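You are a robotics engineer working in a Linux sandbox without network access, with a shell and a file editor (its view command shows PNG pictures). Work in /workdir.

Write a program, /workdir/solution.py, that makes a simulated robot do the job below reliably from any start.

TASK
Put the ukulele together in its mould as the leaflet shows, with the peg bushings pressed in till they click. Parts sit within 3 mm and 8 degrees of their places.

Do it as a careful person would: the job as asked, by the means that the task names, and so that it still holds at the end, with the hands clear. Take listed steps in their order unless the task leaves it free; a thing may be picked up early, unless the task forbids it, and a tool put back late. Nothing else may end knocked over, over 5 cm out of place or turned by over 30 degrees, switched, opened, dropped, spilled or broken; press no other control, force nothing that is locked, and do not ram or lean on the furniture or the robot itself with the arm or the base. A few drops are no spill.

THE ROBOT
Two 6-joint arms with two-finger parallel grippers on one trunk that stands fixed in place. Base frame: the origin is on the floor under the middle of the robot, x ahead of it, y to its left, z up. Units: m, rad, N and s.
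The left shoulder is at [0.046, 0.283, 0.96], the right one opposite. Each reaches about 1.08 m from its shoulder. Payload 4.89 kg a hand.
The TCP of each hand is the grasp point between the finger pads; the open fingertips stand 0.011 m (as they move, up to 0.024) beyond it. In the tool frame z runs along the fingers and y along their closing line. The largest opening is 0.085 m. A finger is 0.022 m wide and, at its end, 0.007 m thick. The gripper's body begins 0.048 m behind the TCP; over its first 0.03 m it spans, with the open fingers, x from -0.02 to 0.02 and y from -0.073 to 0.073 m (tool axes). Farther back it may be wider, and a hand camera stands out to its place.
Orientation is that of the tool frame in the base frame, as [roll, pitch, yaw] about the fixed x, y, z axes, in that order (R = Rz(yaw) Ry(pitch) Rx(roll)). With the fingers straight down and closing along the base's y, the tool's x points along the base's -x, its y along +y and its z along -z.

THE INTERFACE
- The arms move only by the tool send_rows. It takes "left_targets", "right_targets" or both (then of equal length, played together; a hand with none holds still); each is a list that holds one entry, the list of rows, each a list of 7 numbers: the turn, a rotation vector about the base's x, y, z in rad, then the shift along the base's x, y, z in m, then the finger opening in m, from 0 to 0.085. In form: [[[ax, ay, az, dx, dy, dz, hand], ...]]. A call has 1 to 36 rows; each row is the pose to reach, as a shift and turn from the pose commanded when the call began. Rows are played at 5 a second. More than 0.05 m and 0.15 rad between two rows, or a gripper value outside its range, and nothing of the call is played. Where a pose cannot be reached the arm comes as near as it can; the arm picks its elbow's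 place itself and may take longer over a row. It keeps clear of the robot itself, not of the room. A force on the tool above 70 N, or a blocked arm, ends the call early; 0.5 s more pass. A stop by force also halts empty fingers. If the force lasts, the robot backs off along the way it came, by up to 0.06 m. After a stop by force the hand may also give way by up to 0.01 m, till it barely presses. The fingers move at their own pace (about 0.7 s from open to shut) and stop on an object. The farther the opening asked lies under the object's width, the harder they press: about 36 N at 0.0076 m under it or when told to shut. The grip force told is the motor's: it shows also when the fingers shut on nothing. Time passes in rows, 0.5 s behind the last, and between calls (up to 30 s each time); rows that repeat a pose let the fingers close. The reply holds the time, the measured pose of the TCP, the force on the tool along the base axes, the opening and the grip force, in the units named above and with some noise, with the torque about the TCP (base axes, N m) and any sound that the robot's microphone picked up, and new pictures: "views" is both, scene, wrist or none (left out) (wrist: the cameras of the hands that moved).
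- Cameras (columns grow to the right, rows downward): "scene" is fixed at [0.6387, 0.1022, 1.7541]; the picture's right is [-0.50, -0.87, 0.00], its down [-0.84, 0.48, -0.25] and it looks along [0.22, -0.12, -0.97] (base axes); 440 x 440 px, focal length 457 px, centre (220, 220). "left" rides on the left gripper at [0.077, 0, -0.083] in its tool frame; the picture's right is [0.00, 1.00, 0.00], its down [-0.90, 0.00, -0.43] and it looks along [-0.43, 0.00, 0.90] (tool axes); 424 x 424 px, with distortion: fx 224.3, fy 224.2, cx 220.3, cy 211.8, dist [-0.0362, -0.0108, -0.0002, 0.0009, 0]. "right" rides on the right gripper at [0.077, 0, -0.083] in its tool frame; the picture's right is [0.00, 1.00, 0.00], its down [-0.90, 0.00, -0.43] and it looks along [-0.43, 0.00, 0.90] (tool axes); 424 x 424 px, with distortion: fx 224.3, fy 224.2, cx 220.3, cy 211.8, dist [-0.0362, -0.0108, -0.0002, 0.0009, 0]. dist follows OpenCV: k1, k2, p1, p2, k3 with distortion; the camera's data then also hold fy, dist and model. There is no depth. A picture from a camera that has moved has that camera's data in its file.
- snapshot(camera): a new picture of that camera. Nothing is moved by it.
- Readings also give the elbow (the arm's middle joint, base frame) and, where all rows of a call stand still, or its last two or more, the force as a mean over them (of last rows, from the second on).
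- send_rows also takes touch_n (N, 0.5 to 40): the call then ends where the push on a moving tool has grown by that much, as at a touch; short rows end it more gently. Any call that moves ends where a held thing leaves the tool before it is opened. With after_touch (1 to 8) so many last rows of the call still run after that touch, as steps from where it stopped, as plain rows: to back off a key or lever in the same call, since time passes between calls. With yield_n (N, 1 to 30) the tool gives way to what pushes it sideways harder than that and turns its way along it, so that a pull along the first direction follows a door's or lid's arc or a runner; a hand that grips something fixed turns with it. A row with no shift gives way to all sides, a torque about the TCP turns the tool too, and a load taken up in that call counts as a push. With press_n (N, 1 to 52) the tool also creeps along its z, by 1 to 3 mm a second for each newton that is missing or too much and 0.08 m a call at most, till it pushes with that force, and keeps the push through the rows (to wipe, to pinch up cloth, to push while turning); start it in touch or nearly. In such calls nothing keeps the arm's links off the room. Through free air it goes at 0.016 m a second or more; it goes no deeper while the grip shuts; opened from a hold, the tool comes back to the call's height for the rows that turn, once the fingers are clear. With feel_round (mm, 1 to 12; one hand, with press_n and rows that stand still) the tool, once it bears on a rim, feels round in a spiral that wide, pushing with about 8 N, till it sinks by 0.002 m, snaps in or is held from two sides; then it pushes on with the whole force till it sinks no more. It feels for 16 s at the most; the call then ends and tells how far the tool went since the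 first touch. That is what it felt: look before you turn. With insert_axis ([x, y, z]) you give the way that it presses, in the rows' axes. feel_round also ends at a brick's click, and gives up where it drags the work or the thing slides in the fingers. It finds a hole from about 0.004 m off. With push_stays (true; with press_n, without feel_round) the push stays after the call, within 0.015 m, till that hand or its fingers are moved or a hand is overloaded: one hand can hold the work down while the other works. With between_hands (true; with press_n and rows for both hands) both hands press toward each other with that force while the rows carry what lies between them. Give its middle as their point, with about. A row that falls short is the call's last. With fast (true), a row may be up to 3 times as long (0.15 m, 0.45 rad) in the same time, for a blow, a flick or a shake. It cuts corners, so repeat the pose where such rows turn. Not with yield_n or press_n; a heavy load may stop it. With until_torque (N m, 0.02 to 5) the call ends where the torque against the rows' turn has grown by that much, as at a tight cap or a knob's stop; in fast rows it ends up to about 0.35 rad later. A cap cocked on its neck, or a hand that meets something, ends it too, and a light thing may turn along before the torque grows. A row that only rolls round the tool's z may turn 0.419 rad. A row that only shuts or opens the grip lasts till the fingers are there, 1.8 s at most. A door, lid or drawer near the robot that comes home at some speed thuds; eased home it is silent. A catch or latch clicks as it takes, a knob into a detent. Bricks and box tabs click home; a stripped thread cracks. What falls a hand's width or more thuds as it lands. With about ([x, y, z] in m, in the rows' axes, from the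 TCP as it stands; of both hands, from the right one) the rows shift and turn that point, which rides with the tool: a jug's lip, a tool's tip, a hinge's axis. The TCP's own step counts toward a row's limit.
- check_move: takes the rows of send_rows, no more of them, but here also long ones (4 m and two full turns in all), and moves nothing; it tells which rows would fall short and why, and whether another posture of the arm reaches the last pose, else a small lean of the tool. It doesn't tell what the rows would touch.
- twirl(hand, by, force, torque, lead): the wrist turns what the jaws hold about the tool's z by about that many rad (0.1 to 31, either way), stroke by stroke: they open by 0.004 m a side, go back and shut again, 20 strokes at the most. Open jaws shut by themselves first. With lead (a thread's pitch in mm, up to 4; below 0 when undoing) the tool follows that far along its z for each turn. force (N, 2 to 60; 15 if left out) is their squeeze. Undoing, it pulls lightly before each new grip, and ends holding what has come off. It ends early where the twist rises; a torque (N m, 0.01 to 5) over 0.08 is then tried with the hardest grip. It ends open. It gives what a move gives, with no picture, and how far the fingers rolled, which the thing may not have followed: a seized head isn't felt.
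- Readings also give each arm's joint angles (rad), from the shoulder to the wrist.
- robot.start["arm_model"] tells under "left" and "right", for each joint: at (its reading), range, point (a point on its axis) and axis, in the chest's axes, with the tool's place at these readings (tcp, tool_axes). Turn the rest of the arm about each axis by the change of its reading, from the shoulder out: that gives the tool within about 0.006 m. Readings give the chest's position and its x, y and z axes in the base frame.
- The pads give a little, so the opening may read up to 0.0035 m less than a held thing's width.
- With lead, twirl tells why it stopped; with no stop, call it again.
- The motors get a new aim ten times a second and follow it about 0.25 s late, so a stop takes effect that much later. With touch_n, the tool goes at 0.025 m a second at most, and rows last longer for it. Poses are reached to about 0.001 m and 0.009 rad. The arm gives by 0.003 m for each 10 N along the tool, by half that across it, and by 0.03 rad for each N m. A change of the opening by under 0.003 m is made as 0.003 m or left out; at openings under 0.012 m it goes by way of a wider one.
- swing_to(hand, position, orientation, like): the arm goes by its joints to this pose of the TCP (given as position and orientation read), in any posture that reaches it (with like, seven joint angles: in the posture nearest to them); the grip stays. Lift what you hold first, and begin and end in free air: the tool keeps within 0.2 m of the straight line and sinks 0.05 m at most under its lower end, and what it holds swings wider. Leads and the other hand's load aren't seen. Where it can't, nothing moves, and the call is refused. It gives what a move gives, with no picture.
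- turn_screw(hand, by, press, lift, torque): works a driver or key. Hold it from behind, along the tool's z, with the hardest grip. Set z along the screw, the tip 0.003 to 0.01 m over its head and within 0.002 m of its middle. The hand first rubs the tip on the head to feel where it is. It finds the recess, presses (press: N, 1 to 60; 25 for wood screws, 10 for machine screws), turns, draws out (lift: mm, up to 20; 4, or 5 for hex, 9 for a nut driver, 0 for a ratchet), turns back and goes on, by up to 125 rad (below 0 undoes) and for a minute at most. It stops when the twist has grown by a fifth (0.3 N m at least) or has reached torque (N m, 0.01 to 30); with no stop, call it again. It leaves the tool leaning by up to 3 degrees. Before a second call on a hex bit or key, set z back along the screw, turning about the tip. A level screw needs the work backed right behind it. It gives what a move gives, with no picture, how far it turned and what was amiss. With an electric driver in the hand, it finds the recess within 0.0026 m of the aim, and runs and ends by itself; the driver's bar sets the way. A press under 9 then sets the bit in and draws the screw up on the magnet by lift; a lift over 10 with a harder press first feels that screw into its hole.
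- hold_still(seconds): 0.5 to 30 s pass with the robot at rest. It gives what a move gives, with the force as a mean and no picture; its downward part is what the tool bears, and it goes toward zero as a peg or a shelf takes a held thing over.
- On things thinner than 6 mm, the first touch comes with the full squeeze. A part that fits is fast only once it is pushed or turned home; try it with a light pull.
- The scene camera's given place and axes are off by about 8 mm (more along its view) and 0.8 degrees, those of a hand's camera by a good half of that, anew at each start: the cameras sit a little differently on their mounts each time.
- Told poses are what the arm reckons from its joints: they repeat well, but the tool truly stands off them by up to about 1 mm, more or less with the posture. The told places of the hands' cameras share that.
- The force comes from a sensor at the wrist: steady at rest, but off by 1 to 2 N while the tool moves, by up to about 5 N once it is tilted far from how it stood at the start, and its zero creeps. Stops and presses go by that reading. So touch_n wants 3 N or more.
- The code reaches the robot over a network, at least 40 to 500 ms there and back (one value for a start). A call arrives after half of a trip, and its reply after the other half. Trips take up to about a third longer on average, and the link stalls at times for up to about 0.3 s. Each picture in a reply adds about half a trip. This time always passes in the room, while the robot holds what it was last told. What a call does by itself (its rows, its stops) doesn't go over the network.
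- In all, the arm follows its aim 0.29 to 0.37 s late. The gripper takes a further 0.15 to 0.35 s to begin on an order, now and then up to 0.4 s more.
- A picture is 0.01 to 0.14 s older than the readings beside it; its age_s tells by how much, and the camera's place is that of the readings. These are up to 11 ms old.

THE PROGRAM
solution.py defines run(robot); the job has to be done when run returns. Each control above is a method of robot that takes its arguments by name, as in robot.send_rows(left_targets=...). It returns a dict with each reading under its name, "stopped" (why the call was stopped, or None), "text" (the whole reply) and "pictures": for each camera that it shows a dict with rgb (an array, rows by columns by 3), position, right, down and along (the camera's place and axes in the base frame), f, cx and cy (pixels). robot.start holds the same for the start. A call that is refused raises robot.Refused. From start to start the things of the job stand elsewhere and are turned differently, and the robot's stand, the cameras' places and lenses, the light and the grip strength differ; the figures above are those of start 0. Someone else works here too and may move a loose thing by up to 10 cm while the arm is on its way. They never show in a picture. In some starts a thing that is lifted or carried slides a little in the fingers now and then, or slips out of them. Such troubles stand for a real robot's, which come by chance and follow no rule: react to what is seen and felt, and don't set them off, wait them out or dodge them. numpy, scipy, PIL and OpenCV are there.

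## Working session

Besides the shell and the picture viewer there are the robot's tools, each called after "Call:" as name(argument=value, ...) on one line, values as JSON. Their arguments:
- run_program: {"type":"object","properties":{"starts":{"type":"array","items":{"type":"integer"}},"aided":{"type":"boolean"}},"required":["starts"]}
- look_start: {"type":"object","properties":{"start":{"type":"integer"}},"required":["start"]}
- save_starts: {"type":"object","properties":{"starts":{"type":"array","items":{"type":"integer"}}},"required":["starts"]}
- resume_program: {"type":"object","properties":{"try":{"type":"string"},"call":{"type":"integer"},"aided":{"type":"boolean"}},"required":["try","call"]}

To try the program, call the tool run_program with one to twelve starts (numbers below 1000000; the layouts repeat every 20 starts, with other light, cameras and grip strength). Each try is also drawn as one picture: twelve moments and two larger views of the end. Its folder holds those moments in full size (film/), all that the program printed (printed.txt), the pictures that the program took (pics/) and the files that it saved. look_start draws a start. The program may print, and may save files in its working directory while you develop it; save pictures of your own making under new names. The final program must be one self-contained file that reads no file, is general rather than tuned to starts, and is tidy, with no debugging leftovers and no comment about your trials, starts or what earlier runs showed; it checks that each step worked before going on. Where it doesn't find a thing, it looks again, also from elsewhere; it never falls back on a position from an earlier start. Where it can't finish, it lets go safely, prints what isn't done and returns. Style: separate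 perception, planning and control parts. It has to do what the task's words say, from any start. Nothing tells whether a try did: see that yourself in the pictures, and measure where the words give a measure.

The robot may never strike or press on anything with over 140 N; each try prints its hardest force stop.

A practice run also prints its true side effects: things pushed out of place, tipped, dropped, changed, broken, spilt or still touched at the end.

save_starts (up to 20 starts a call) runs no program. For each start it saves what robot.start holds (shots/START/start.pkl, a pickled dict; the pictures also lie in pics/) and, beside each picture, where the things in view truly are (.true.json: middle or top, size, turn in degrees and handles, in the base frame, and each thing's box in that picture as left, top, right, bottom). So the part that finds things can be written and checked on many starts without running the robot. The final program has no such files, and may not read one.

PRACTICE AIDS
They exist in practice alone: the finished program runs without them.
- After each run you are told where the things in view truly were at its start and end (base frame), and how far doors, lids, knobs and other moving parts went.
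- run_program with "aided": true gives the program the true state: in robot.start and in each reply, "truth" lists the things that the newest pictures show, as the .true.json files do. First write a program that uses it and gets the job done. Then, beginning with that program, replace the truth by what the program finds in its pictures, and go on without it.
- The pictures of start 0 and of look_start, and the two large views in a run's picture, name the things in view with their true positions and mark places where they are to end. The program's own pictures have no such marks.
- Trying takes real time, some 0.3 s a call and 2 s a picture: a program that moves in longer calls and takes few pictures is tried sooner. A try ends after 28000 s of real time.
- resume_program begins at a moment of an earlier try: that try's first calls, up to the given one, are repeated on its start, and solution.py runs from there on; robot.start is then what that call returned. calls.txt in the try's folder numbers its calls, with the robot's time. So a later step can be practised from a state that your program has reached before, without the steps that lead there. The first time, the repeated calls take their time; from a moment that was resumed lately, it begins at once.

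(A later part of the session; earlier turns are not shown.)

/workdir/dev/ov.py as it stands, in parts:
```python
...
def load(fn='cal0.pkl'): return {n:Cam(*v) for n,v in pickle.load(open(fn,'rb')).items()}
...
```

```bash
cd /workdir/dev && cat src/a_base.py src/c_edges.py src/e_picture.py; cat pg.py ov.py show.py kin.py
```

```text
"""Assembles the soprano ukulele in its mould, in the order of the leaflet.

The file has five parts: geometry, the kit's drawings, perception, planning and control.
Lengths are in metres and angles in radians, except in the drawings, which are in millimetres.
"""
from dataclasses import dataclass, field

import cv2
import numpy as np
from scipy.interpolate import CubicSpline
from scipy.spatial.transform import Rotation

# ======================================================================================
# Geometry
# ======================================================================================

MM = 1e-3
DEG = np.pi / 180
X, Y, Z = np.eye(3)


def unit(v):
    v = np.asarray(v, float)
    return v / np.maximum(np.linalg.norm(v, axis=-1, keepdims=True), 1e-12)


def turn(vector):
    """The rotation matrix of a rotation vector."""
    return Rotation.from_rotvec(np.asarray(vector, float)).as_matrix()


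def turn_vector(matrix):
    return Rotation.from_matrix(matrix).as_rotvec()


def wrap(angle, period=2 * np.pi):
    return (angle + period / 2) % period - period / 2


def heading(angle):
    return np.array([np.cos(angle), np.sin(angle), 0.0])


def bearing(vector):
    return float(np.arctan2(vector[1], vector[0]))


class Pose:
    """A rigid placement: position p and rotation matrix R."""

    def __init__(self, p=(0, 0, 0), R=None):
        self.p = np.array(p, float)
        self.R = np.eye(3) if R is None else np.array(R, float)

    @staticmethod
    def level(p, yaw):
        return Pose(p, turn(Z * yaw))

    def __matmul__(self, other):
        return Pose(self.p + self.R @ other.p, self.R @ other.R)

    def __call__(self, points):
        return np.asarray(points) @ self.R.T + self.p

    @property
    def inv(self):
        return Pose(-self.p @ self.R, self.R.T)

    @property
    def yaw(self):
        return bearing(self.R[:, 0])

    @property
    def tilt(self):
        return float(np.arccos(np.clip(self.R[2, 2], -1, 1)))

    def shifted(self, step):
        return Pose(self.p + step, self.R)

    def nudged(self, twist):
        """This pose shifted along and turned about its own axes."""
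        return self @ Pose(twist[:3], turn(twist[3:]))


@dataclass
class Edges:
    """Sample points on the outlines that a part shows, in the part's own frame."""
    point: np.ndarray
    tangent: np.ndarray
    outward: np.ndarray
    tint: np.ndarray

    @staticmethod
    def join(parts):
        return Edges(*(np.concatenate([getattr(e, name) for e in parts])
                       for name in ("point", "tangent", "outward", "tint")))

    def only(self, chosen):
        return Edges(self.point[chosen], self.tangent[chosen], self.outward[chosen],
                     self.tint[chosen])


# How the inside of an outline differs from its outside, as weights on log red, green, blue.
LIGHTER = np.array([0.35, 0.45, 0.2])
DARKER = -LIGHTER
REDDER = np.array([1.0, -1.0, 0.0])
WARMER = np.array([0.7, 0.0, -0.7])
EITHER = np.zeros(3)


class Outline:
    """A level line through corners (mm), with the inside on its left.

    With a depth it is the top of a wall. Where that wall faces the camera, 'facing' says
    whether its "top" edge, its "foot" or "none" of them is to be matched.
    """

    def __init__(self, corners, z, tint, closed=True, depth=0.0, facing="top", pitch=2.0,
                 margin=0.8):
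        corners = np.asarray(corners, float)
        ends = np.roll(corners, -1, 0)
        points, tangents = [], []
        for a, b in list(zip(corners, ends))[:None if closed else -1]:
            length = np.linalg.norm(b - a)
            count = max(1, round((length - 2 * margin) / pitch))
            at = margin + (np.arange(count) + 0.5) / count * (length - 2 * margin)
            points.append(a + np.outer(at / length, b - a))
            tangents.append(np.tile(unit(b - a), (count, 1)))
        points, tangents = np.concatenate(points), np.concatenate(tangents)
        tangents = np.c_[tangents, np.zeros(len(points))]
        self.edges = Edges(np.c_[points, np.full(len(points), z)] * MM, tangents,
                           np.cross(tangents, Z), np.tile(tint, (len(points), 1)))
        self.depth, self.facing = depth * MM, facing

    def __call__(self, eye):
        e = self.edges
        if self.facing == "top":
            return e
        faces = np.sum((eye - e.point) * e.outward, 1) > 0
        if self.facing == "none":
            return e.only(~faces)
        return Edges(e.point - np.outer(faces, Z * self.depth), e.tangent, e.outward, e.tint)


def ring(x, y, diameter, z, tint, count=14, **wall):
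    angles = np.arange(count) * 2 * np.pi / count
    radius = diameter / 2 / np.cos(np.pi / count)
    corners = np.c_[x + radius * np.cos(angles), y + radius * np.sin(angles)]
    return Outline(corners, z, tint, pitch=99, margin=0, **wall)


def box(x, y, length, width, z, tint, **wall):
    corners = np.array([(-1, -1), (1, -1), (1, 1), (-1, 1)]) * (length / 2, width / 2) + (x, y)
    return Outline(corners, z, tint, **wall)


def both_sides(corners, z, tint, **wall):
    """An open line on the side of negative y, and its mirror image."""
    corners = np.asarray(corners, float)
    return [Outline(c, z, tint, closed=False, **wall) for c in (corners, corners[::-1] * (1, -1))]


class Shape:
    """The outlines by which a part is recognised."""

    def __init__(self, *outlines):
        self.outlines = outlines

    def __call__(self, eye):
        return Edges.join([outline(eye) for outline in self.outlines])


# ======================================================================================
# Perception
# ======================================================================================

class Picture:
    """A picture with its lens and the pose of its camera (x right, y down, z ahead)."""

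    def __init__(self, data, camera, tool=None, opening=None):
        self.camera, self.tool, self.opening = camera, tool, opening
        self.rgb = np.asarray(data["rgb"], np.float32)
        self.log = np.log(cv2.GaussianBlur(self.rgb, (0, 0), 0.6) + 12)
        self.focal = np.array([data["f"], data.get("fy", data["f"])])
        self.centre = np.array([data["cx"], data["cy"]]) - 0.5
        self.distortion = np.array(data.get("dist", np.zeros(5)), float)
        self.clear = np.ones(self.rgb.shape[:2], np.uint8)

    def pixels(self, points):
        """Where points, given in the camera's frame, show in the picture."""
        depth = np.maximum(points[..., 2], 5 * MM)
        x, y = points[..., 0] / depth, points[..., 1] / depth
        k1, k2, p1, p2, k3 = self.distortion
        r = np.minimum(x * x + y * y, 3.0)
        gain = 1 + r * (k1 + r * (k2 + r * k3))
        bent = np.stack([x * gain + 2 * p1 * x * y + p2 * (r + 2 * x * x),
                         y * gain + p1 * (r + 2 * y * y) + 2 * p2 * x * y], -1)
        return bent * self.focal + self.centre

    def project(self, points):
        return self.pixels(self.camera.inv(points))

    def sample(self, image, pixels, how=cv2.INTER_LINEAR):
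        grid = np.asarray(pixels, np.float32).reshape(len(pixels), -1, 2)
        values = cv2.remap(image, grid, None, how)
        return values.reshape(pixels.shape[:-1] + image.shape[2:])

    def shows(self, pixels):
        size = np.array(self.clear.shape[::-1])
        inside = np.all((pixels > 4) & (pixels < size - 5), -1)
        return inside & (self.sample(self.clear, pixels, cv2.INTER_NEAREST) > 0)

    def normals(self, edges, placed):
        """The pixels of the edges of a part (placed in the camera's frame) and their normals."""
        at = self.pixels(placed(edges.point))
        along = self.pixels(placed(edges.point + edges.tangent * 0.2 * MM)) - at
        out = self.pixels(placed(edges.point + edges.outward * 0.2 * MM)) - at
        normal = unit(along[:, ::-1] * (1, -1))
        return at, normal * np.where(np.sum(normal * out, 1) < 0, -1, 1)[:, None]

    def find_edges(self, at, normal, tint, span):
        """Looks along each normal for a step of the right tint.

        Returns how far out each step lies, in pixels, and a weight that is 0 where none is.
        """
        offsets = np.arange(-span - 1.5, span + 1.6, 0.5)
        line = at[:, None] + offsets[None, :, None] * normal[:, None]
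        side = normal[:, None, ::-1] * (0.7, -0.7)
        colour = sum(self.sample(self.rgb, line + k * side, cv2.INTER_CUBIC) for k in (-1, 0, 1)) / 3
        log = np.log(np.maximum(colour, 0) + 12)
        change = log[:, :-4] - log[:, 4:]
        right_way = np.einsum("nkc,nc->nk", change, tint)
        right_way += ~tint.any(1)[:, None] * np.abs(change).mean(2)
        slope = np.linalg.norm(colour[:, :-4] + colour[:, 1:-3] - colour[:, 3:-1] - colour[:, 4:], axis=2)
        offsets = offsets[2:-2]
        peak = (slope[:, 1:-1] >= slope[:, :-2]) & (slope[:, 1:-1] > slope[:, 2:])
        merit = np.sqrt(np.maximum(right_way[:, 1:-1], 0)) * peak
        merit *= np.exp(-0.5 * (offsets[1:-1] / (0.8 * span)) ** 2)
        best = np.argmax(merit, 1) + 1
        rows = np.arange(len(at))
        low, mid, high = (slope[rows, best + k] for k in (-1, 0, 1))
        between = 0.25 * (low - high) / np.minimum(low - 2 * mid + high, -1e-6)
        weight = np.clip((right_way[rows, best] - 0.04) / 0.12, 0, 1) * peak[rows, best - 1]
        return offsets[best] + np.clip(between, -0.25, 0.25), weight


@dataclass
class Fit:
    """What a fit found: its values, the share of edges matched and how sure the values are."""
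    values: np.ndarray
    match: float
    seen: int
    spread: np.ndarray


def fit_edges(views, prior, spans=(5, 3, 2, 1.5, 1.5), start=None):
    """Finds the values that lay model edges on the edges in pictures.

    Each view is (picture, shape, place), where place(values) is the pose of the shape in
    that camera's frame. The values are expected near 0, give or take 'prior'.
    """
    prior = np.asarray(prior, float)
    values = np.zeros(len(prior)) if start is None else np.array(start, float)
    free = np.flatnonzero(prior > 0)
    spread = prior.copy()
    for span in spans:
        slopes, offsets, weights = [np.zeros((0, len(free)))], [np.zeros(0)], [np.zeros(0)]
        for picture, shape, place in views:
            placed = place(values)
            edges = shape(placed.inv.p)
            edges = edges.only(picture.shows(picture.pixels(placed(edges.point))))
            if not len(edges.point):
                continue
            at, normal = picture.normals(edges, placed)
            offset, weight = picture.find_edges(at, normal, edges.tint, span)
            steps = np.eye(len(prior))[free] * 1e-5
            moved = [picture.pixels(place(values + step)(edges.point)) - at for step in steps]
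            slopes.append(np.einsum("pnk,nk->np", np.reshape(moved, (-1, len(at), 2)), normal) / 1e-5)
            offsets.append(offset)
            weights.append(weight)
        slope, offset, weight = map(np.concatenate, (slopes, offsets, weights))
        step = np.zeros(len(free))
        for softness in (1.0, 0.5, 0.3, 0.25, 0.25):
            miss = offset - slope @ step
            trust = weight / (1 + (miss / (softness * span)) ** 2) ** 2 / EDGE_NOISE ** 2
            normal_matrix = slope.T @ (slope * trust[:, None]) + np.diag(prior[free] ** -2)
            step = np.linalg.solve(normal_matrix,
                                   slope.T @ (trust * offset) - values[free] / prior[free] ** 2)
        values[free] += step
        spread[free] = np.sqrt(np.diag(np.linalg.inv(normal_matrix)))
    matched = (np.abs(offset - slope @ step) < 0.8) & (weight > 0.2)
    return Fit(values, float(matched.sum() / max(len(matched), 1)), len(matched), spread)


EDGE_NOISE = 0.5

import pickle,numpy as np,cv2
from scipy.spatial.transform import Rotation as Rot
class Cam:
    def __init__(s,pic,c=None,R=None):
        s.img=pic['rgb']; s.c=np.array(pic['position'],float) if c is None else c
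        s.R=np.array([pic['right'],pic['down'],pic['along']],float).T if R is None else R
        u,_,v=np.linalg.svd(s.R); s.R=u@v
        s.fx=pic['f']; s.fy=pic.get('fy',pic['f']); s.cx=pic['cx']; s.cy=pic['cy']; s.d=np.array(pic.get('dist',[0]*5),float); s.pic=pic
    def proj(s,P):
        q=(np.asarray(P)-s.c)@s.R; z=np.maximum(q[...,2],1e-4); x=q[...,0]/z; y=q[...,1]/z; r=np.minimum(x*x+y*y,3.0); k1,k2,p1,p2,k3=s.d
        g=1+r*(k1+r*(k2+r*k3))
        return np.stack([s.fx*(x*g+2*p1*x*y+p2*(r+2*x*x))+s.cx,s.fy*(y*g+p1*(r+2*y*y)+2*p2*x*y)+s.cy],-1)
    def ray(s,uv):
        uv=np.asarray(uv,float); K=np.array([[s.fx,0,s.cx],[0,s.fy,s.cy],[0,0,1]])
        n=cv2.undistortPointsIter(uv.reshape(-1,1,2),K,s.d,None,None,(3,30,1e-9)).reshape(uv.shape)
        return np.concatenate([n,np.ones(n.shape[:-1]+(1,))],-1)@s.R.T
    def plane(s,uv,z):
        d=s.ray(uv); return s.c+d*((z-s.c[2])/d[...,2:3])
    def ortho(s,x0,x1,y0,y1,z,res,interp=cv2.INTER_CUBIC):
        xs=np.arange(x1,x0,-res); ys=np.arange(y1,y0,-res); X,Y=np.meshgrid(xs,ys,indexing='ij')
        P=np.stack([X,Y,z(X,Y) if callable(z) else np.full_like(X,z)],-1); uv=s.proj(P).astype(np.float32)
        return cv2.remap(s.img,uv[...,0],uv[...,1],interp),uv
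def grip_mask():
    m=np.ones((424,424),np.uint8)
    cv2.fillPoly(m,[np.array([[0,305],[70,290],[115,243],[150,243],[152,285],[135,355],[290,355],[285,285],[288,243],[325,243],[365,290],[424,305],[424,424],[0,424]])],0)
    return m
from pg import *
from PIL import Image,ImageDraw
def load(fn='cal0.pkl'): return {n:Cam(*v) for n,v in pickle.load(open(fn,'rb')).items()}
def sweep(C,names,roi,zs):
    out=[]
    for z in zs:
        G=[]
        for n in names:
            o=cv2.GaussianBlur(C[n].ortho(*roi,z,0.0002)[0].astype(np.float32),(0,0),2)
            g=np.sqrt((cv2.Sobel(o,-1,1,0)**2+cv2.Sobel(o,-1,0,1)**2).sum(2)); g=np.sqrt(g); g-=g.mean(); G.append(g.ravel()/np.linalg.norm(g))
        G=np.array(G); out.append((G@G.T).mean())
    return round(zs[int(np.argmax(out))],4),round(max(out),2)
def grid(C,n,roi,z,res,step=0.01,gamma=1):
    x0,x1,y0,y1=roi
    o=np.mean([C[k].ortho(*roi,z,res)[0] for k in n.split('+')],0); o=(255*(o/255)**gamma).astype(np.uint8)
    im=Image.fromarray(o); d=ImageDraw.Draw(im)
    xs=np.arange(np.ceil(x0/step),x1/step)*step; ys=np.arange(np.ceil(y0/step),y1/step)*step
    for x in xs:
        d.text((2,(x1-x)/res-5),f'{x*1e3:.0f}',fill=(255,255,0))
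        for y in ys:
            u,v=(y1-y)/res,(x1-x)/res; d.line([u-2,v,u+2,v],fill=(0,255,255)); d.line([u,v-2,u,v+2],fill=(0,255,255))
    for y in ys: d.text(((y1-y)/res-8,2),f'{y*1e3:.0f}',fill=(255,255,0))
    d.text((30,14),f'{n} z={z if not callable(z) else ""}',fill=(255,255,255))
    return im
def stack(rows,out):
    W=max(sum(i.width for i in r) for r in rows); H=sum(max(i.height for i in r) for r in rows); M=Image.new('RGB',(W,H)); y=0
    for r in rows:
        x=0
        for i in r: M.paste(i,(x,y)); x+=i.width
        y+=max(i.height for i in r)
    M.save('/workdir/v/'+out+'.png')
import sys,pickle,numpy as np
from PIL import Image,ImageDraw
def sheet(ims,names,out,size=660,cols=2):
    rows=(len(ims)+cols-1)//cols
    M=Image.new('RGB',(size*cols,size*rows))
    for i,(im,n) in enumerate(zip(ims,names)):
        im=Image.fromarray(im).resize((size,size),Image.LANCZOS); ImageDraw.Draw(im).text((4,4),n,fill=(255,255,0),font_size=16)
        M.paste(im,((i%cols)*size,(i//cols)*size))
    M.save(out)
if __name__=='__main__':
    L={e['name']:e for e in pickle.load(open(sys.argv[1],'rb'))}
    ns=sys.argv[3:]
    sheet([np.ascontiguousarray(L[n]['pic']['rgb']) for n in ns],ns,'/workdir/v/'+sys.argv[2]+'.png')
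import numpy as np, pickle
from scipy.spatial.transform import Rotation as Rot
def rot(axis, a): return Rot.from_rotvec(np.asarray(axis,float)/np.linalg.norm(axis)*a).as_matrix()
class Chain:
    def __init__(s, start, side):
        m=start['arm_model'][side]; k=[0,1,3,4,5,6]
        C=np.array(start['chest axes']).T; c=np.array(start['chest position'])
        s.q0=np.array(m['at'])[k]; s.lim=np.array(m['range'])[k]
        s.P=np.array(m['point'])[k]@C.T+c; s.A=np.array(m['axis'])[k]@C.T
        s.A/=np.linalg.norm(s.A,axis=1)[:,None]
        s.p=C@np.array(m['tcp'])+c; s.R=C@np.array(m['tool_axes']).T
    def fk(s,q):
        R=np.eye(3); t=np.zeros(3); P=[];A=[]
        for i in range(6):
            P.append(R@s.P[i]+t); A.append(R@s.A[i])
            Ri=rot(s.A[i],q[i]-s.q0[i]); t=R@(s.P[i]-Ri@s.P[i])+t; R=R@Ri
        return R@s.p+t, R@s.R, np.array(P), np.array(A)
    def ik(s,p,R,q=None):
        q=s.q0.copy() if q is None else q.copy()
        for it in range(150):
            pp,RR,P,A=s.fk(q)
            e=np.r_[p-pp,0.3*Rot.from_matrix(R@RR.T).as_rotvec()]
            if np.linalg.norm(e)<1e-5: break
            J=np.vstack([np.cross(A,pp-P).T,0.3*A.T])
            d=J.T@np.linalg.solve(J@J.T+1e-4*np.eye(6),e)
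            d*=min(1,0.3/np.abs(d).max()); q=np.clip(q+d,s.lim[:,0],s.lim[:,1])
        return q,np.linalg.norm(e)
    def extension(s,p,R):
        """shoulder-wrist distance needed for the pose"""
        b=s.P[0]; n0=s.A[1]*np.sign(s.A[1][1]); d4=(s.P[4]-b)@n0
        w=p-0.242*R[:,2]-b; r=np.hypot(w[0],w[1]); g=np.arctan2(w[1],w[0])-np.arcsin(d4/r)
        n=np.array([-np.sin(g),np.cos(g),0]); a=np.cross(R[:,2],n); a/=np.linalg.norm(a)
        return np.linalg.norm(w-0.1*a-d4*n)
def tool(az=0,tilt=0,roll=0):
    """fingers down, leaning by tilt toward azimuth az, closing across az; roll about tool z (degrees)"""
    R0=np.diag([-1.,1,-1])
    return rot([0,0,1],np.radians(az))@rot([0,1,0],-np.radians(tilt))@R0@rot([0,0,1],np.radians(roll))
if __name__=='__main__':
    st=pickle.load(open('/workdir/shots/0/start.pkl','rb'))
    L=Chain(st,'left'); Rr=Chain(st,'right')
    print(L.extension(L.p,L.R), np.linalg.norm(L.P[3]-L.P[1]))
    for name,ch,p in [('long',L,(1.07,.113,.755)),('long end',L,(1.07,.18,.755)),('long12',L,(1.08,.168,.75)),('short',L,(1.02,.117,.755)),('short17',L,(1.0,.086,.75)),('nest',L,(.975,.2,.80)),('neck',L,(.96,.09,.80)),('body L',L,(.96,-.06,.80)),('body R',Rr,(.96,-.06,.80)),('bridge R',Rr,(.96,-.15,.81)),('tray L',L,(.813,-.07,.78)),('tray L2',L,(.813,-.23,.76)),('trayR',Rr,(.813,.055,.78)),('nestR',Rr,(.96,.2,.8)),('sbR',Rr,(.757,.28,.76))]:
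        out=[]
        for az in (-90,-75,-60,-45,-30,-15,0,15,30,60,90):
            t=next((t for t in range(0,80) if ch.extension(np.array(p),tool(az,t))<0.812),None)
            out.append(f'{az}:{t}')
        print(name,' '.join(out))
```

View /workdir/start0/pics/000_scene.png

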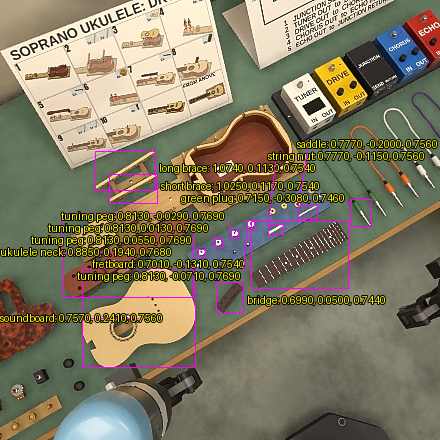

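```bash
cd /workdir && ls v start0/pics shots/0/pics; cat shots/0/pics/000_scene.true.json | head -c 7000
```

```text
shots/0/pics:
000_left.json
000_left.png
000_left.true.json
000_right.json
000_right.png
000_right.true.json
000_scene.json
000_scene.png
000_scene.true.json

start0/pics:
000_left.json
000_left.png
000_right.json
000_right.png
000_scene.json
000_scene.png

v:
a.png
b.png
c.png
m0.png
m12.png
m16.png
m4.png
m8.png
s0.png
s0l.png
{"time_s": 0.0, "things": [{"name": "short brace", "centre": [1.025, 0.117, 0.754], "size": [0.007, 0.122, 0.012], "yaw": 1.0, "tilt": 0, "foot_top_z": [0.748, 0.759], "box": [109, 174, 157, 203]}, {"name": "long brace", "centre": [1.074, 0.113, 0.754], "size": [0.007, 0.158, 0.012], "yaw": 5.0, "tilt": 0, "foot_top_z": [0.748, 0.76], "box": [95, 151, 155, 190]}, {"name": "soundboard", "centre": [0.757, 0.241, 0.756], "size": [0.24, 0.164, 0.007], "yaw": -90.0, "tilt": 0, "foot_top_z": [0.752, 0.759], "box": [82, 268, 195, 367]}, {"name": "ukulele neck", "centre": [0.885, 0.194, 0.768], "size": [0.301, 0.057, 0.056], "yaw": -90.0, "tilt": 0, "foot_top_z": [0.74, 0.796], "box": [63, 213, 193, 297]}, {"name": "fretboard", "centre": [0.701, -0.131, 0.754], "size": [0.229, 0.047, 0.005], "yaw": -90.0, "tilt": 0, "foot_top_z": [0.752, 0.757], "box": [251, 221, 348, 288]}, {"name": "bridge", "centre": [0.699, 0.05, 0.744], "size": [0.024, 0.07, 0.008], "yaw": 20.0, "tilt": 0, "foot_top_z": [0.74, 0.749], "box": [216, 282, 243, 313]}, {"name": "tuning peg", "centre": [0.813, 0.055, 0.769], "size": [0.016, 0.013, 0.051], "yaw": -90.0, "tilt": 0, "foot_top_z": [0.744, 0.795], "box": [198, 249, 205, 256]}, {"name": "tuning peg", "centre": [0.813, 0.013, 0.769], "size": [0.016, 0.013, 0.051], "yaw": -90.0, "tilt": 0, "foot_top_z": [0.744, 0.795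], "box": [215, 239, 222, 247]}, {"name": "tuning peg", "centre": [0.813, -0.029, 0.769], "size": [0.016, 0.013, 0.051], "yaw": -90.0, "tilt": 0, "foot_top_z": [0.744, 0.795], "box": [231, 230, 238, 238]}, {"name": "tuning peg", "centre": [0.813, -0.071, 0.769], "size": [0.016, 0.013, 0.051], "yaw": -90.0, "tilt": 0, "foot_top_z": [0.744, 0.795], "box": [247, 220, 254, 229]}, {"name": "string nut", "centre": [0.777, -0.115, 0.756], "size": [0.005, 0.036, 0.009], "yaw": 0.0, "tilt": 1, "foot_top_z": [0.751, 0.76], "box": [268, 224, 283, 234]}, {"name": "saddle", "centre": [0.777, -0.2, 0.756], "size": [0.003, 0.05, 0.011], "yaw": 0.0, "tilt": 0, "foot_top_z": [0.751, 0.762], "box": [298, 205, 317, 218]}, {"name": "peg bushing", "centre": [0.813, -0.159, 0.759], "size": [0.013, 0.012, 0.01], "yaw": -90.0, "tilt": 0, "foot_top_z": [0.754, 0.763]}, {"name": "peg bushing", "centre": [0.801, -0.188, 0.759], "size": [0.013, 0.012, 0.01], "yaw": -88.0, "tilt": 0, "foot_top_z": [0.754, 0.763]}, {"name": "peg bushing", "centre": [0.813, -0.231, 0.759], "size": [0.013, 0.012, 0.01], "yaw": -90.0, "tilt": 0, "foot_top_z": [0.754, 0.763]}, {"name": "green plug", "centre": [0.715, -0.308, 0.746], "size": [0.013, 0.013, 0.073], "yaw": 90.0, "tilt": 90, "foot_top_z": [0.74, 0.753], "box": [351, 199, 371, 226]}]}
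```

```bash
cd /workdir/dev && python show.py ../runs/004_start0/log.pkl a body2b nest1 head2 braces2 && python show.py ../runs/004_start0/log.pkl b pegs0 bush2 block2 rest2 && python -c "
import pickle
L=pickle.load(open('../runs/004_start0/log.pkl','rb')); print([e['name'] for e in L])
L=pickle.load(open('../runs/005_start0/log.pkl','rb')); print([e['name'] for e in L])"
```

```text
['sb0', 'head0', 'heel0', 'neckside', 'pegs0', 'bridge0', 'nest0', 'block0', 'heel1', 'nest1', 'rest2', 'block2', 'braces2', 'heel2', 'head2', 'sb2', 'heel3', 'block3', 'nest3', 'fret0', 'bush0', 'body0', 'body1', 'body2', 'body2b', 'body2c', 'bush2', 'fret2', 'body3', 'bush3']
['w0.06', 'w0.03', 'w0.012', 'w0.008', 'w0.005', 'w0', 'w0.016', 'peg_own', 'pin_own', 'pin_side', 'nut_own', 'nut_side', 'saddle_own', 'saddle_side']
```

View /workdir/v/a.png

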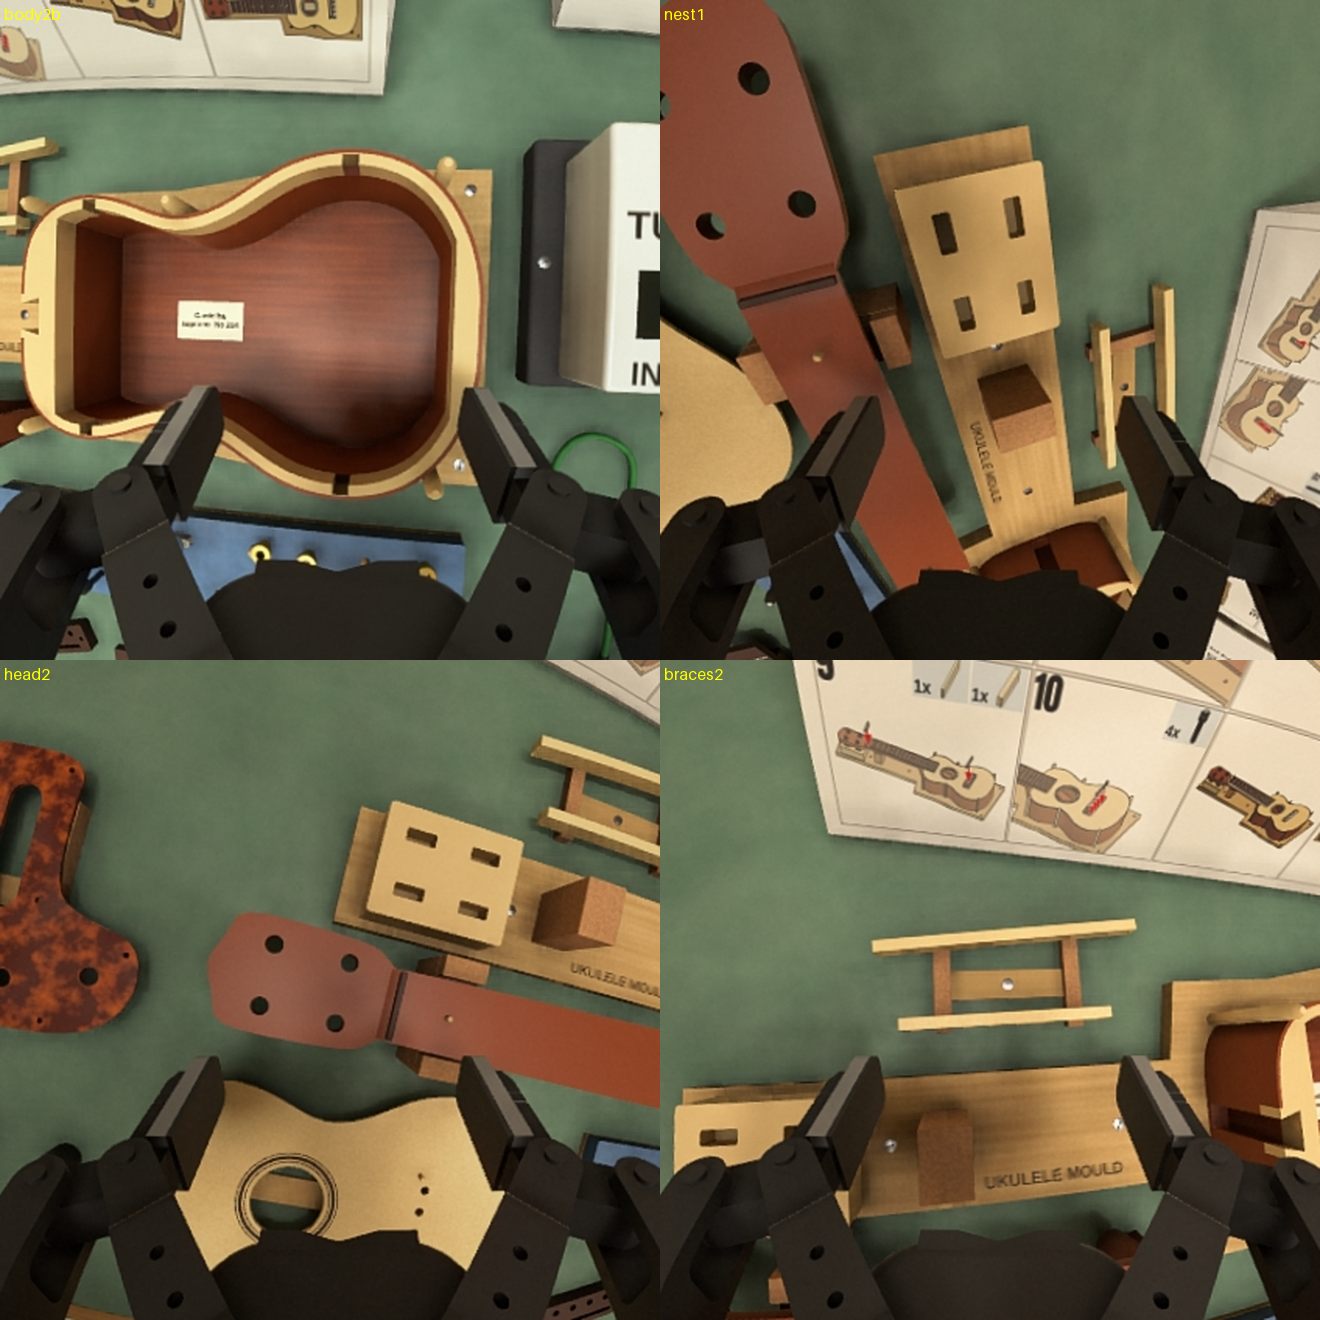

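View /workdir/v/b.png

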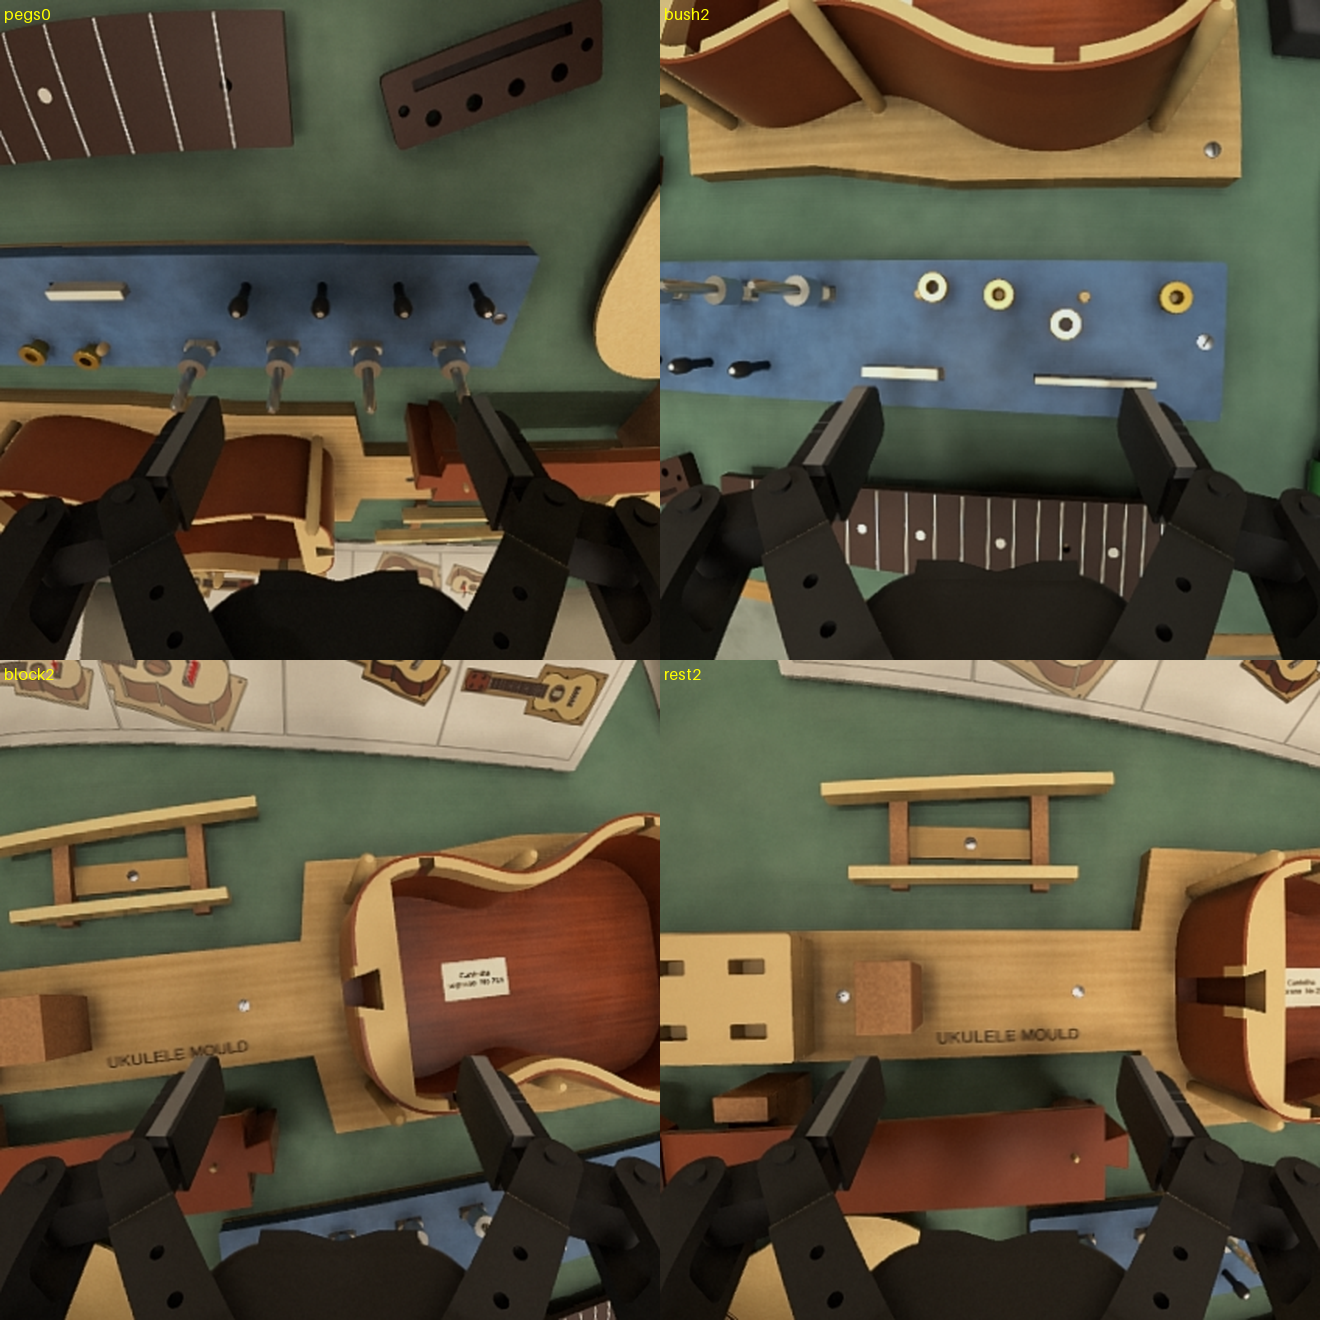

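```bash
cd /workdir && cat dev/e4.py dev/e5.py; echo; head -c 5000 runs/006_start1/printed.txt; echo ......; head -c 5000 runs/007_start1/printed.txt; head -5 runs/007_start1/calls.txt
```

```text
def run(robot):
    x=X(robot); x.ch={h:Chain(robot.start,h) for h in ('left','right')}
    h='left'
    R=tool(-30,25,180); p=np.array([.93,.15,.88])
    x.fly(h,[.8,.15,.95],tool(-30,20,0)); x.fly(h,p,R,w=.01); 
    p0,R0=x.pose(h)
    def P(tag):
        s=x.st; pp,RR=x.pose(h)
        print(tag,s['t'],np.round((pp-p0)*1e3,1),np.round(Rot.from_matrix(RR@R0.T).as_rotvec()*1e3,0),s[h+'_force'],s[h+'_joint angles'])
    def step(d,n=1,rv=(0,0,0)): x.upd(robot.send_rows(left_targets=[[[*rv,*d,.01]]*n]))
    P('at')
    for k in range(2): step((0,0,0),3); P('hold')
    for ax in range(3):
        for sg in (1,1,1,1,1,-1,-1,-1,-1,-1):
            d=[0,0,0]; d[ax]=sg*.0004; step(d); P('%d%+d'%(ax,sg))
    for k in range(3): step((0,0,0),1,(0,0,.004)); P('rz')
    for k in range(3): step((0,0,0),1,(0,.004,0)); P('ry')
    for d in ([0,0,.01],[0,0,-.01],[.01,0,0],[-.01,0,0],[0,.01,0],[0,-.01,0]):
        step(d); P(str(d)); step((0,0,0),5); P(' hold')
def run(robot):
    x=X(robot); x.ch={h:Chain(robot.start,h) for h in ('left','right')}
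    h='left'; rng=np.random.default_rng(0); D=[]
    R=tool(-30,25,180); p=np.array([.93,.15,.88])
    x.fly(h,[.8,.15,.95],tool(-30,20,0)); x.fly(h,p,R,w=.01); 
    cp=np.zeros(3); cR=np.eye(3)
    def goto(tp,tR,n=1):
        nonlocal cp,cR
        rv=Rot.from_matrix(tR@cR.T).as_rotvec(); d=tp-cp
        x.upd(robot.send_rows(left_targets=[[[*map(float,rv),*map(float,d),.01]]*n])); cp,cR=tp,tR
        D.append((cp,cR,*x.pose(h),x.st[h+'_joint angles'],x.st[h+'_force']))
    I=np.eye(3)
    for k in range(40): goto(rng.normal(size=3)*.0004,I)
    for k in range(40): goto(rng.normal(size=3)*.004,I)
    for k in range(40): goto(np.zeros(3),Rot.from_rotvec(rng.normal(size=3)*.004).as_matrix())
    for k in range(40): goto(np.zeros(3),Rot.from_rotvec(rng.normal(size=3)*.025).as_matrix())
    for k in range(30):
        t=rng.normal(size=3)*.0005*[1,1,0]; goto(t+[0,0,.005],I); goto(t,I)
    pickle.dump(D,open('D.pkl','wb'))

at 10.3 [0. 0. 0.] [0. 0. 0.] [-0.3, -0.5, 1.1] [0.108, 0.948, 0.0, 1.009, 2.36, 1.403, 2.761]
hold 11.6 [0.  0.1 0. ] [0. 0. 0.] [-0.4, -0.6, 1.3] [0.108, 0.948, 0.0, 1.009, 2.36, 1.405, 2.759]
hold 12.9 [0.  0.1 0. ] [0. 0. 0.] [-0.4, -0.7, 1.2] [0.108, 0.948, 0.0, 1.009, 2.36, 1.405, 2.759]
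0+1 13.8 [0.  0.1 0. ] [0. 0. 0.] [-0.4, -0.4, 0.9] [0.108, 0.948, 0.0, 1.009, 2.36, 1.405, 2.759]
0+1 14.7 [ 0.9  0.3 -0.1] [0. 0. 0.] [-0.8, -1.3, 1.0] [0.108, 0.951, 0.0, 1.004, 2.356, 1.403, 2.759]
0+1 15.6 [0.9 0.2 0.1] [0. 0. 0.] [-0.7, -1.0, 0.6] [0.108, 0.951, 0.0, 1.004, 2.358, 1.405, 2.759]
0+1 16.5 [2.3 0.  0. ] [0. 0. 0.] [-0.6, -0.1, 0.1] [0.108, 0.953, 0.0, 0.997, 2.354, 1.403, 2.759]
0+1 17.4 [ 2.1 -0.1  0.2] [0. 0. 0.] [-0.8, -0.2, 0.0] [0.108, 0.953, 0.0, 0.998, 2.354, 1.403, 2.759]
0-1 18.2 [ 2.2 -0.1  0.1] [0. 0. 0.] [-0.6, -0.4, 0.2] [0.108, 0.953, 0.0, 0.998, 2.354, 1.403, 2.759]
0-1 19.1 [ 2.2 -0.1  0.1] [0. 0. 0.] [-0.9, -0.4, 0.4] [0.108, 0.953, 0.0, 0.998, 2.354, 1.403, 2.759]
0-1 20.0 [1.  0.7 0.1] [0. 0. 0.] [-1.0, -0.2, 0.7] [0.108, 0.951, 0.0, 1.002, 2.356, 1.403, 2.759]
0-1 20.9 [ 0.6 -0.3  0.2] [0. 0. 0.] [-1.2, -0.2, 0.4] [0.108, 0.949, 0.0, 1.005, 2.358, 1.405, 2.759]
0-1 21.8 [ 0.6 -0.3  0.2] [0. 0. 0.] [-0.8, -0.4, 0.6] [0.108, 0.949, 0.0, 1.005, 2.358, 1.405, 2.759]
1+1 22.7 [-0.2  0.6  0. ] [0. 0. 0.] [-0.7, -0.1, 0.8] [0.108, 0.948, 0.0, 1.009, 2.36, 1.403, 2.759]
1+1 23.6 [-0.2  0.6  0. ] [0. 0. 0.] [-0.7, -0.3, 1.1] [0.108, 0.948, 0.0, 1.009, 2.36, 1.403, 2.759]
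1+1 24.5 [ 0.2  1.3 -0.1] [0. 0. 0.] [-0.8, -0.4, 0.8] [0.106, 0.948, 0.0, 1.007, 2.358, 1.403, 2.759]
1+1 25.4 [0.2 1.2 0. ] [0. 0. 0.] [-0.5, -0.5, 0.8] [0.106, 0.948, 0.0, 1.007, 2.358, 1.403, 2.759]
1+1 26.3 [-0.4  2.1  0.3] [0. 0. 0.] [-0.7, -0.2, 1.0] [0.106, 0.946, 0.0, 1.012, 2.361, 1.403, 2.758]
1-1 27.2 [-0.5  2.1  0.3] [0. 0. 0.] [-1.0, -0.2, 0.9] [0.106, 0.946, 0.0, 1.012, 2.361, 1.403, 2.758]
1-1 28.1 [ 0.4  1.1 -0.1] [0. 0. 0.] [-0.3, -0.6, 0.4] [0.106, 0.948, 0.0, 1.007, 2.358, 1.403, 2.759]
1-1 28.9 [ 0.4  1.1 -0.1] [0. 0. 0.] [-0.5, -0.5, 0.2] [0.106, 0.948, 0.0, 1.007, 2.36, 1.403, 2.759]
1-1 29.8 [-0.2  0.6  0. ] [0. 0. 0.] [-0.3, -0.8, 0.4] [0.108, 0.948, 0.0, 1.011, 2.36, 1.403, 2.759]
1-1 30.8 [0.  0.5 0. ] [0. 0. 0.] [-0.4, -0.8, 0.4] [0.108, 0.948, 0.0, 1.009, 2.36, 1.403, 2.759]
2+1 31.7 [0.2 0.2 0.1] [0. 0. 0.] [0.1, -0.6, -0.2] [0.108, 0.949, 0.0, 1.007, 2.358, 1.405, 2.759]
2+1 32.6 [0.3 0.3 1.1] [0. 0. 0.] [-0.1, -0.2, -0.2] [0.108, 0.948, 0.0, 1.005, 2.356, 1.405, 2.759]
2+1 33.5 [0.3 0.3 1.1] [0. 0. 0.] [-0.1, -0.1, 0.1] [0.108, 0.948, 0.0, 1.005, 2.356, 1.405, 2.759]
2+1 34.4 [0.3 0.3 1.1] [0. 0. 0.] [0.2, -0.1, 0.1] [0.108, 0.948, 0.0, 1.005, 2.356, 1.405, 2.759]
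2+1 35.3 [0.3 0.  2.1] [0. 0. 0.] [0.2, 0.0, -0.5] [0.108, 0.946, 0.0, 1.005, 2.354, 1.405, 2.759]
2-1 36.2 [0.4 0.  2.1] [0. 0. 0.] [0.1, 0.3, -0.5] [0.108, 0.946, 0.0, 1.005, 2.354, 1.405, 2.759]
2-1 37.1 [0.4 0.  1. ] [0. 0. 0.] [0.4, -0.5, -0.2] [0.108, 0.948, 0.0, 1.005, 2.356, 1.405, 2.759]
2-1 38.0 [0.3 0.  1. ] [0. 0. 0.] [0.3, -0.3, -0.1] [0.108, 0.948, 0.0, 1.005, 2.356, 1.405, 2.759]
2-1 38.9 [0.2 0.  0.1] [0. 0. 0.] [-0.2, -0.2, -0.3] [0.108, 0.949, 0.0, 1.007, 2.358, 1.405, 2.759]
2-1 39.8 [0.2 0.  0.4] [0. 0. 0.] [-0.1, 0.1, -0.2] [0.108, 0.948, 0.0, 1.007, 2.358, 1.405, 2.759]
rz 40.7 [0.2 0.  0.4] [0. 0. 0.] [0.1, 0.0, -0.2] [0.108, 0.948, 0.0, 1.007, 2.358, 1.405, 2.759]
rz 41.6 [0.2 0.1 0.1] [-6.  6.  8.] [-0.1, -0.2, -0.6] [0.108, 0.949, 0.0, 1.004, 2.354, 1.401, 2.77]
rz 42.5 [ 0.2  0.1 -0.3] [-5.  5.  7.] [0.5, -0.4, -0.3] [0.108, 0.949, 0.0, 1.005, 2.356, 1.401, 2.768]
ry 43.4 [ 0.2  0.1 -0.2] [-5.  5.  7.] [-0.1, -0.2, -0.2] [0.108, 0.949, 0.0, 1.005, 2.356, 1.401, 2.768]
ry 44.2 [ 0.3  0.  -0.1] [ 1. 10.  6.] [0.4, -0.3, 0.1] [0.11, 0.951, 0.0, 0.997, 2.342, 1.407, 2.768]
ry 45.2 [ 0.2  0.  -0.2] [-5. 18.  6.] [0.0, -0.3, 0.7] [0.108, 0.953, 0.0, 0.991, 2.334, 1.4, 2.768]
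[0, 0, 0.01] 46.0 [ 0.3  0.  10. ] [-6. 16.  5.] [-0.5, 0.4, -0.1] [0.108, 0.942, 0.0, 0.984, 2.316, 1.4, 2.768]
 hold 47.8 [0.2 0.  9.9] [-5. 17.  6.] [-0.6, 0.1, -0.4] [0.108, 0.942, 0.0, 0.984, 2.316, 1.4, 2.768]
[0, 0, -0.01] 48.6 [-0.1  0.2  0.4] [-5. 17.  6.] [-0.3, 0.1, 0.4] [0.108, 0.951, 0.0, 0.993, 2.334, 1.4, 2.768]
 hold 50.4 [-0.1  0.2  0.4] [-5. 17.  6.] [-0.3, 0.4, 0.5] [0.108, 0.951, 0.0, 0.993, 2.334, 1.4, 2.768]
[0.01, 0, 0] 51.2 [10.   0.3 -0.2] [-5. 17.  6.] [-1.0, 0.1, 0.1] [0.106, 0.979, 0.0, 0.941, 2.307, 1.4, 2.766]
 hold 52.9 [10.   0.4 -0.1] [-5. 17.  6.] [-0.9, 0.0, 0.0] [0.106, 0.979, 0.0, 0.942, 2.309, 1.4, 2.766]
[-0.01, 0, 0] 53.8 [ 0.2  0.7 -0.2] [-6. 16.  6.] [0.3, 0.1, 0.0] [0.106, 0.953, 0.0, 0.993, 2.335, 1.4, 2.768]
 hold 55.5 [ 0.2  0.7 -0.3] [-5. 18.  6.] [0.1, 0.1, 0.0] [0.106, 0.953, 0.0, 0.993, 2.334, 1.4, 2.768]
[0, 0.01, 0] 56.4 [ 0.3 10.3 -0.4] [-6. 16.  6.] [0.2, -0.5, -0.3] [0.094, 0.946, 0.0, 1.007, 2.339, 1.395, 2.756]
 hold 58.1 [ 0.2 10.1 -0.5] [-5. 18.  6.] [0.4, -0.2, -0.3] [0.094, 0.94......
1 2.5 s send_rows
2 10.3 s send_rows
3 11.2 s send_rows
4 12.1 s send_rows
5 13.0 s send_rows
```

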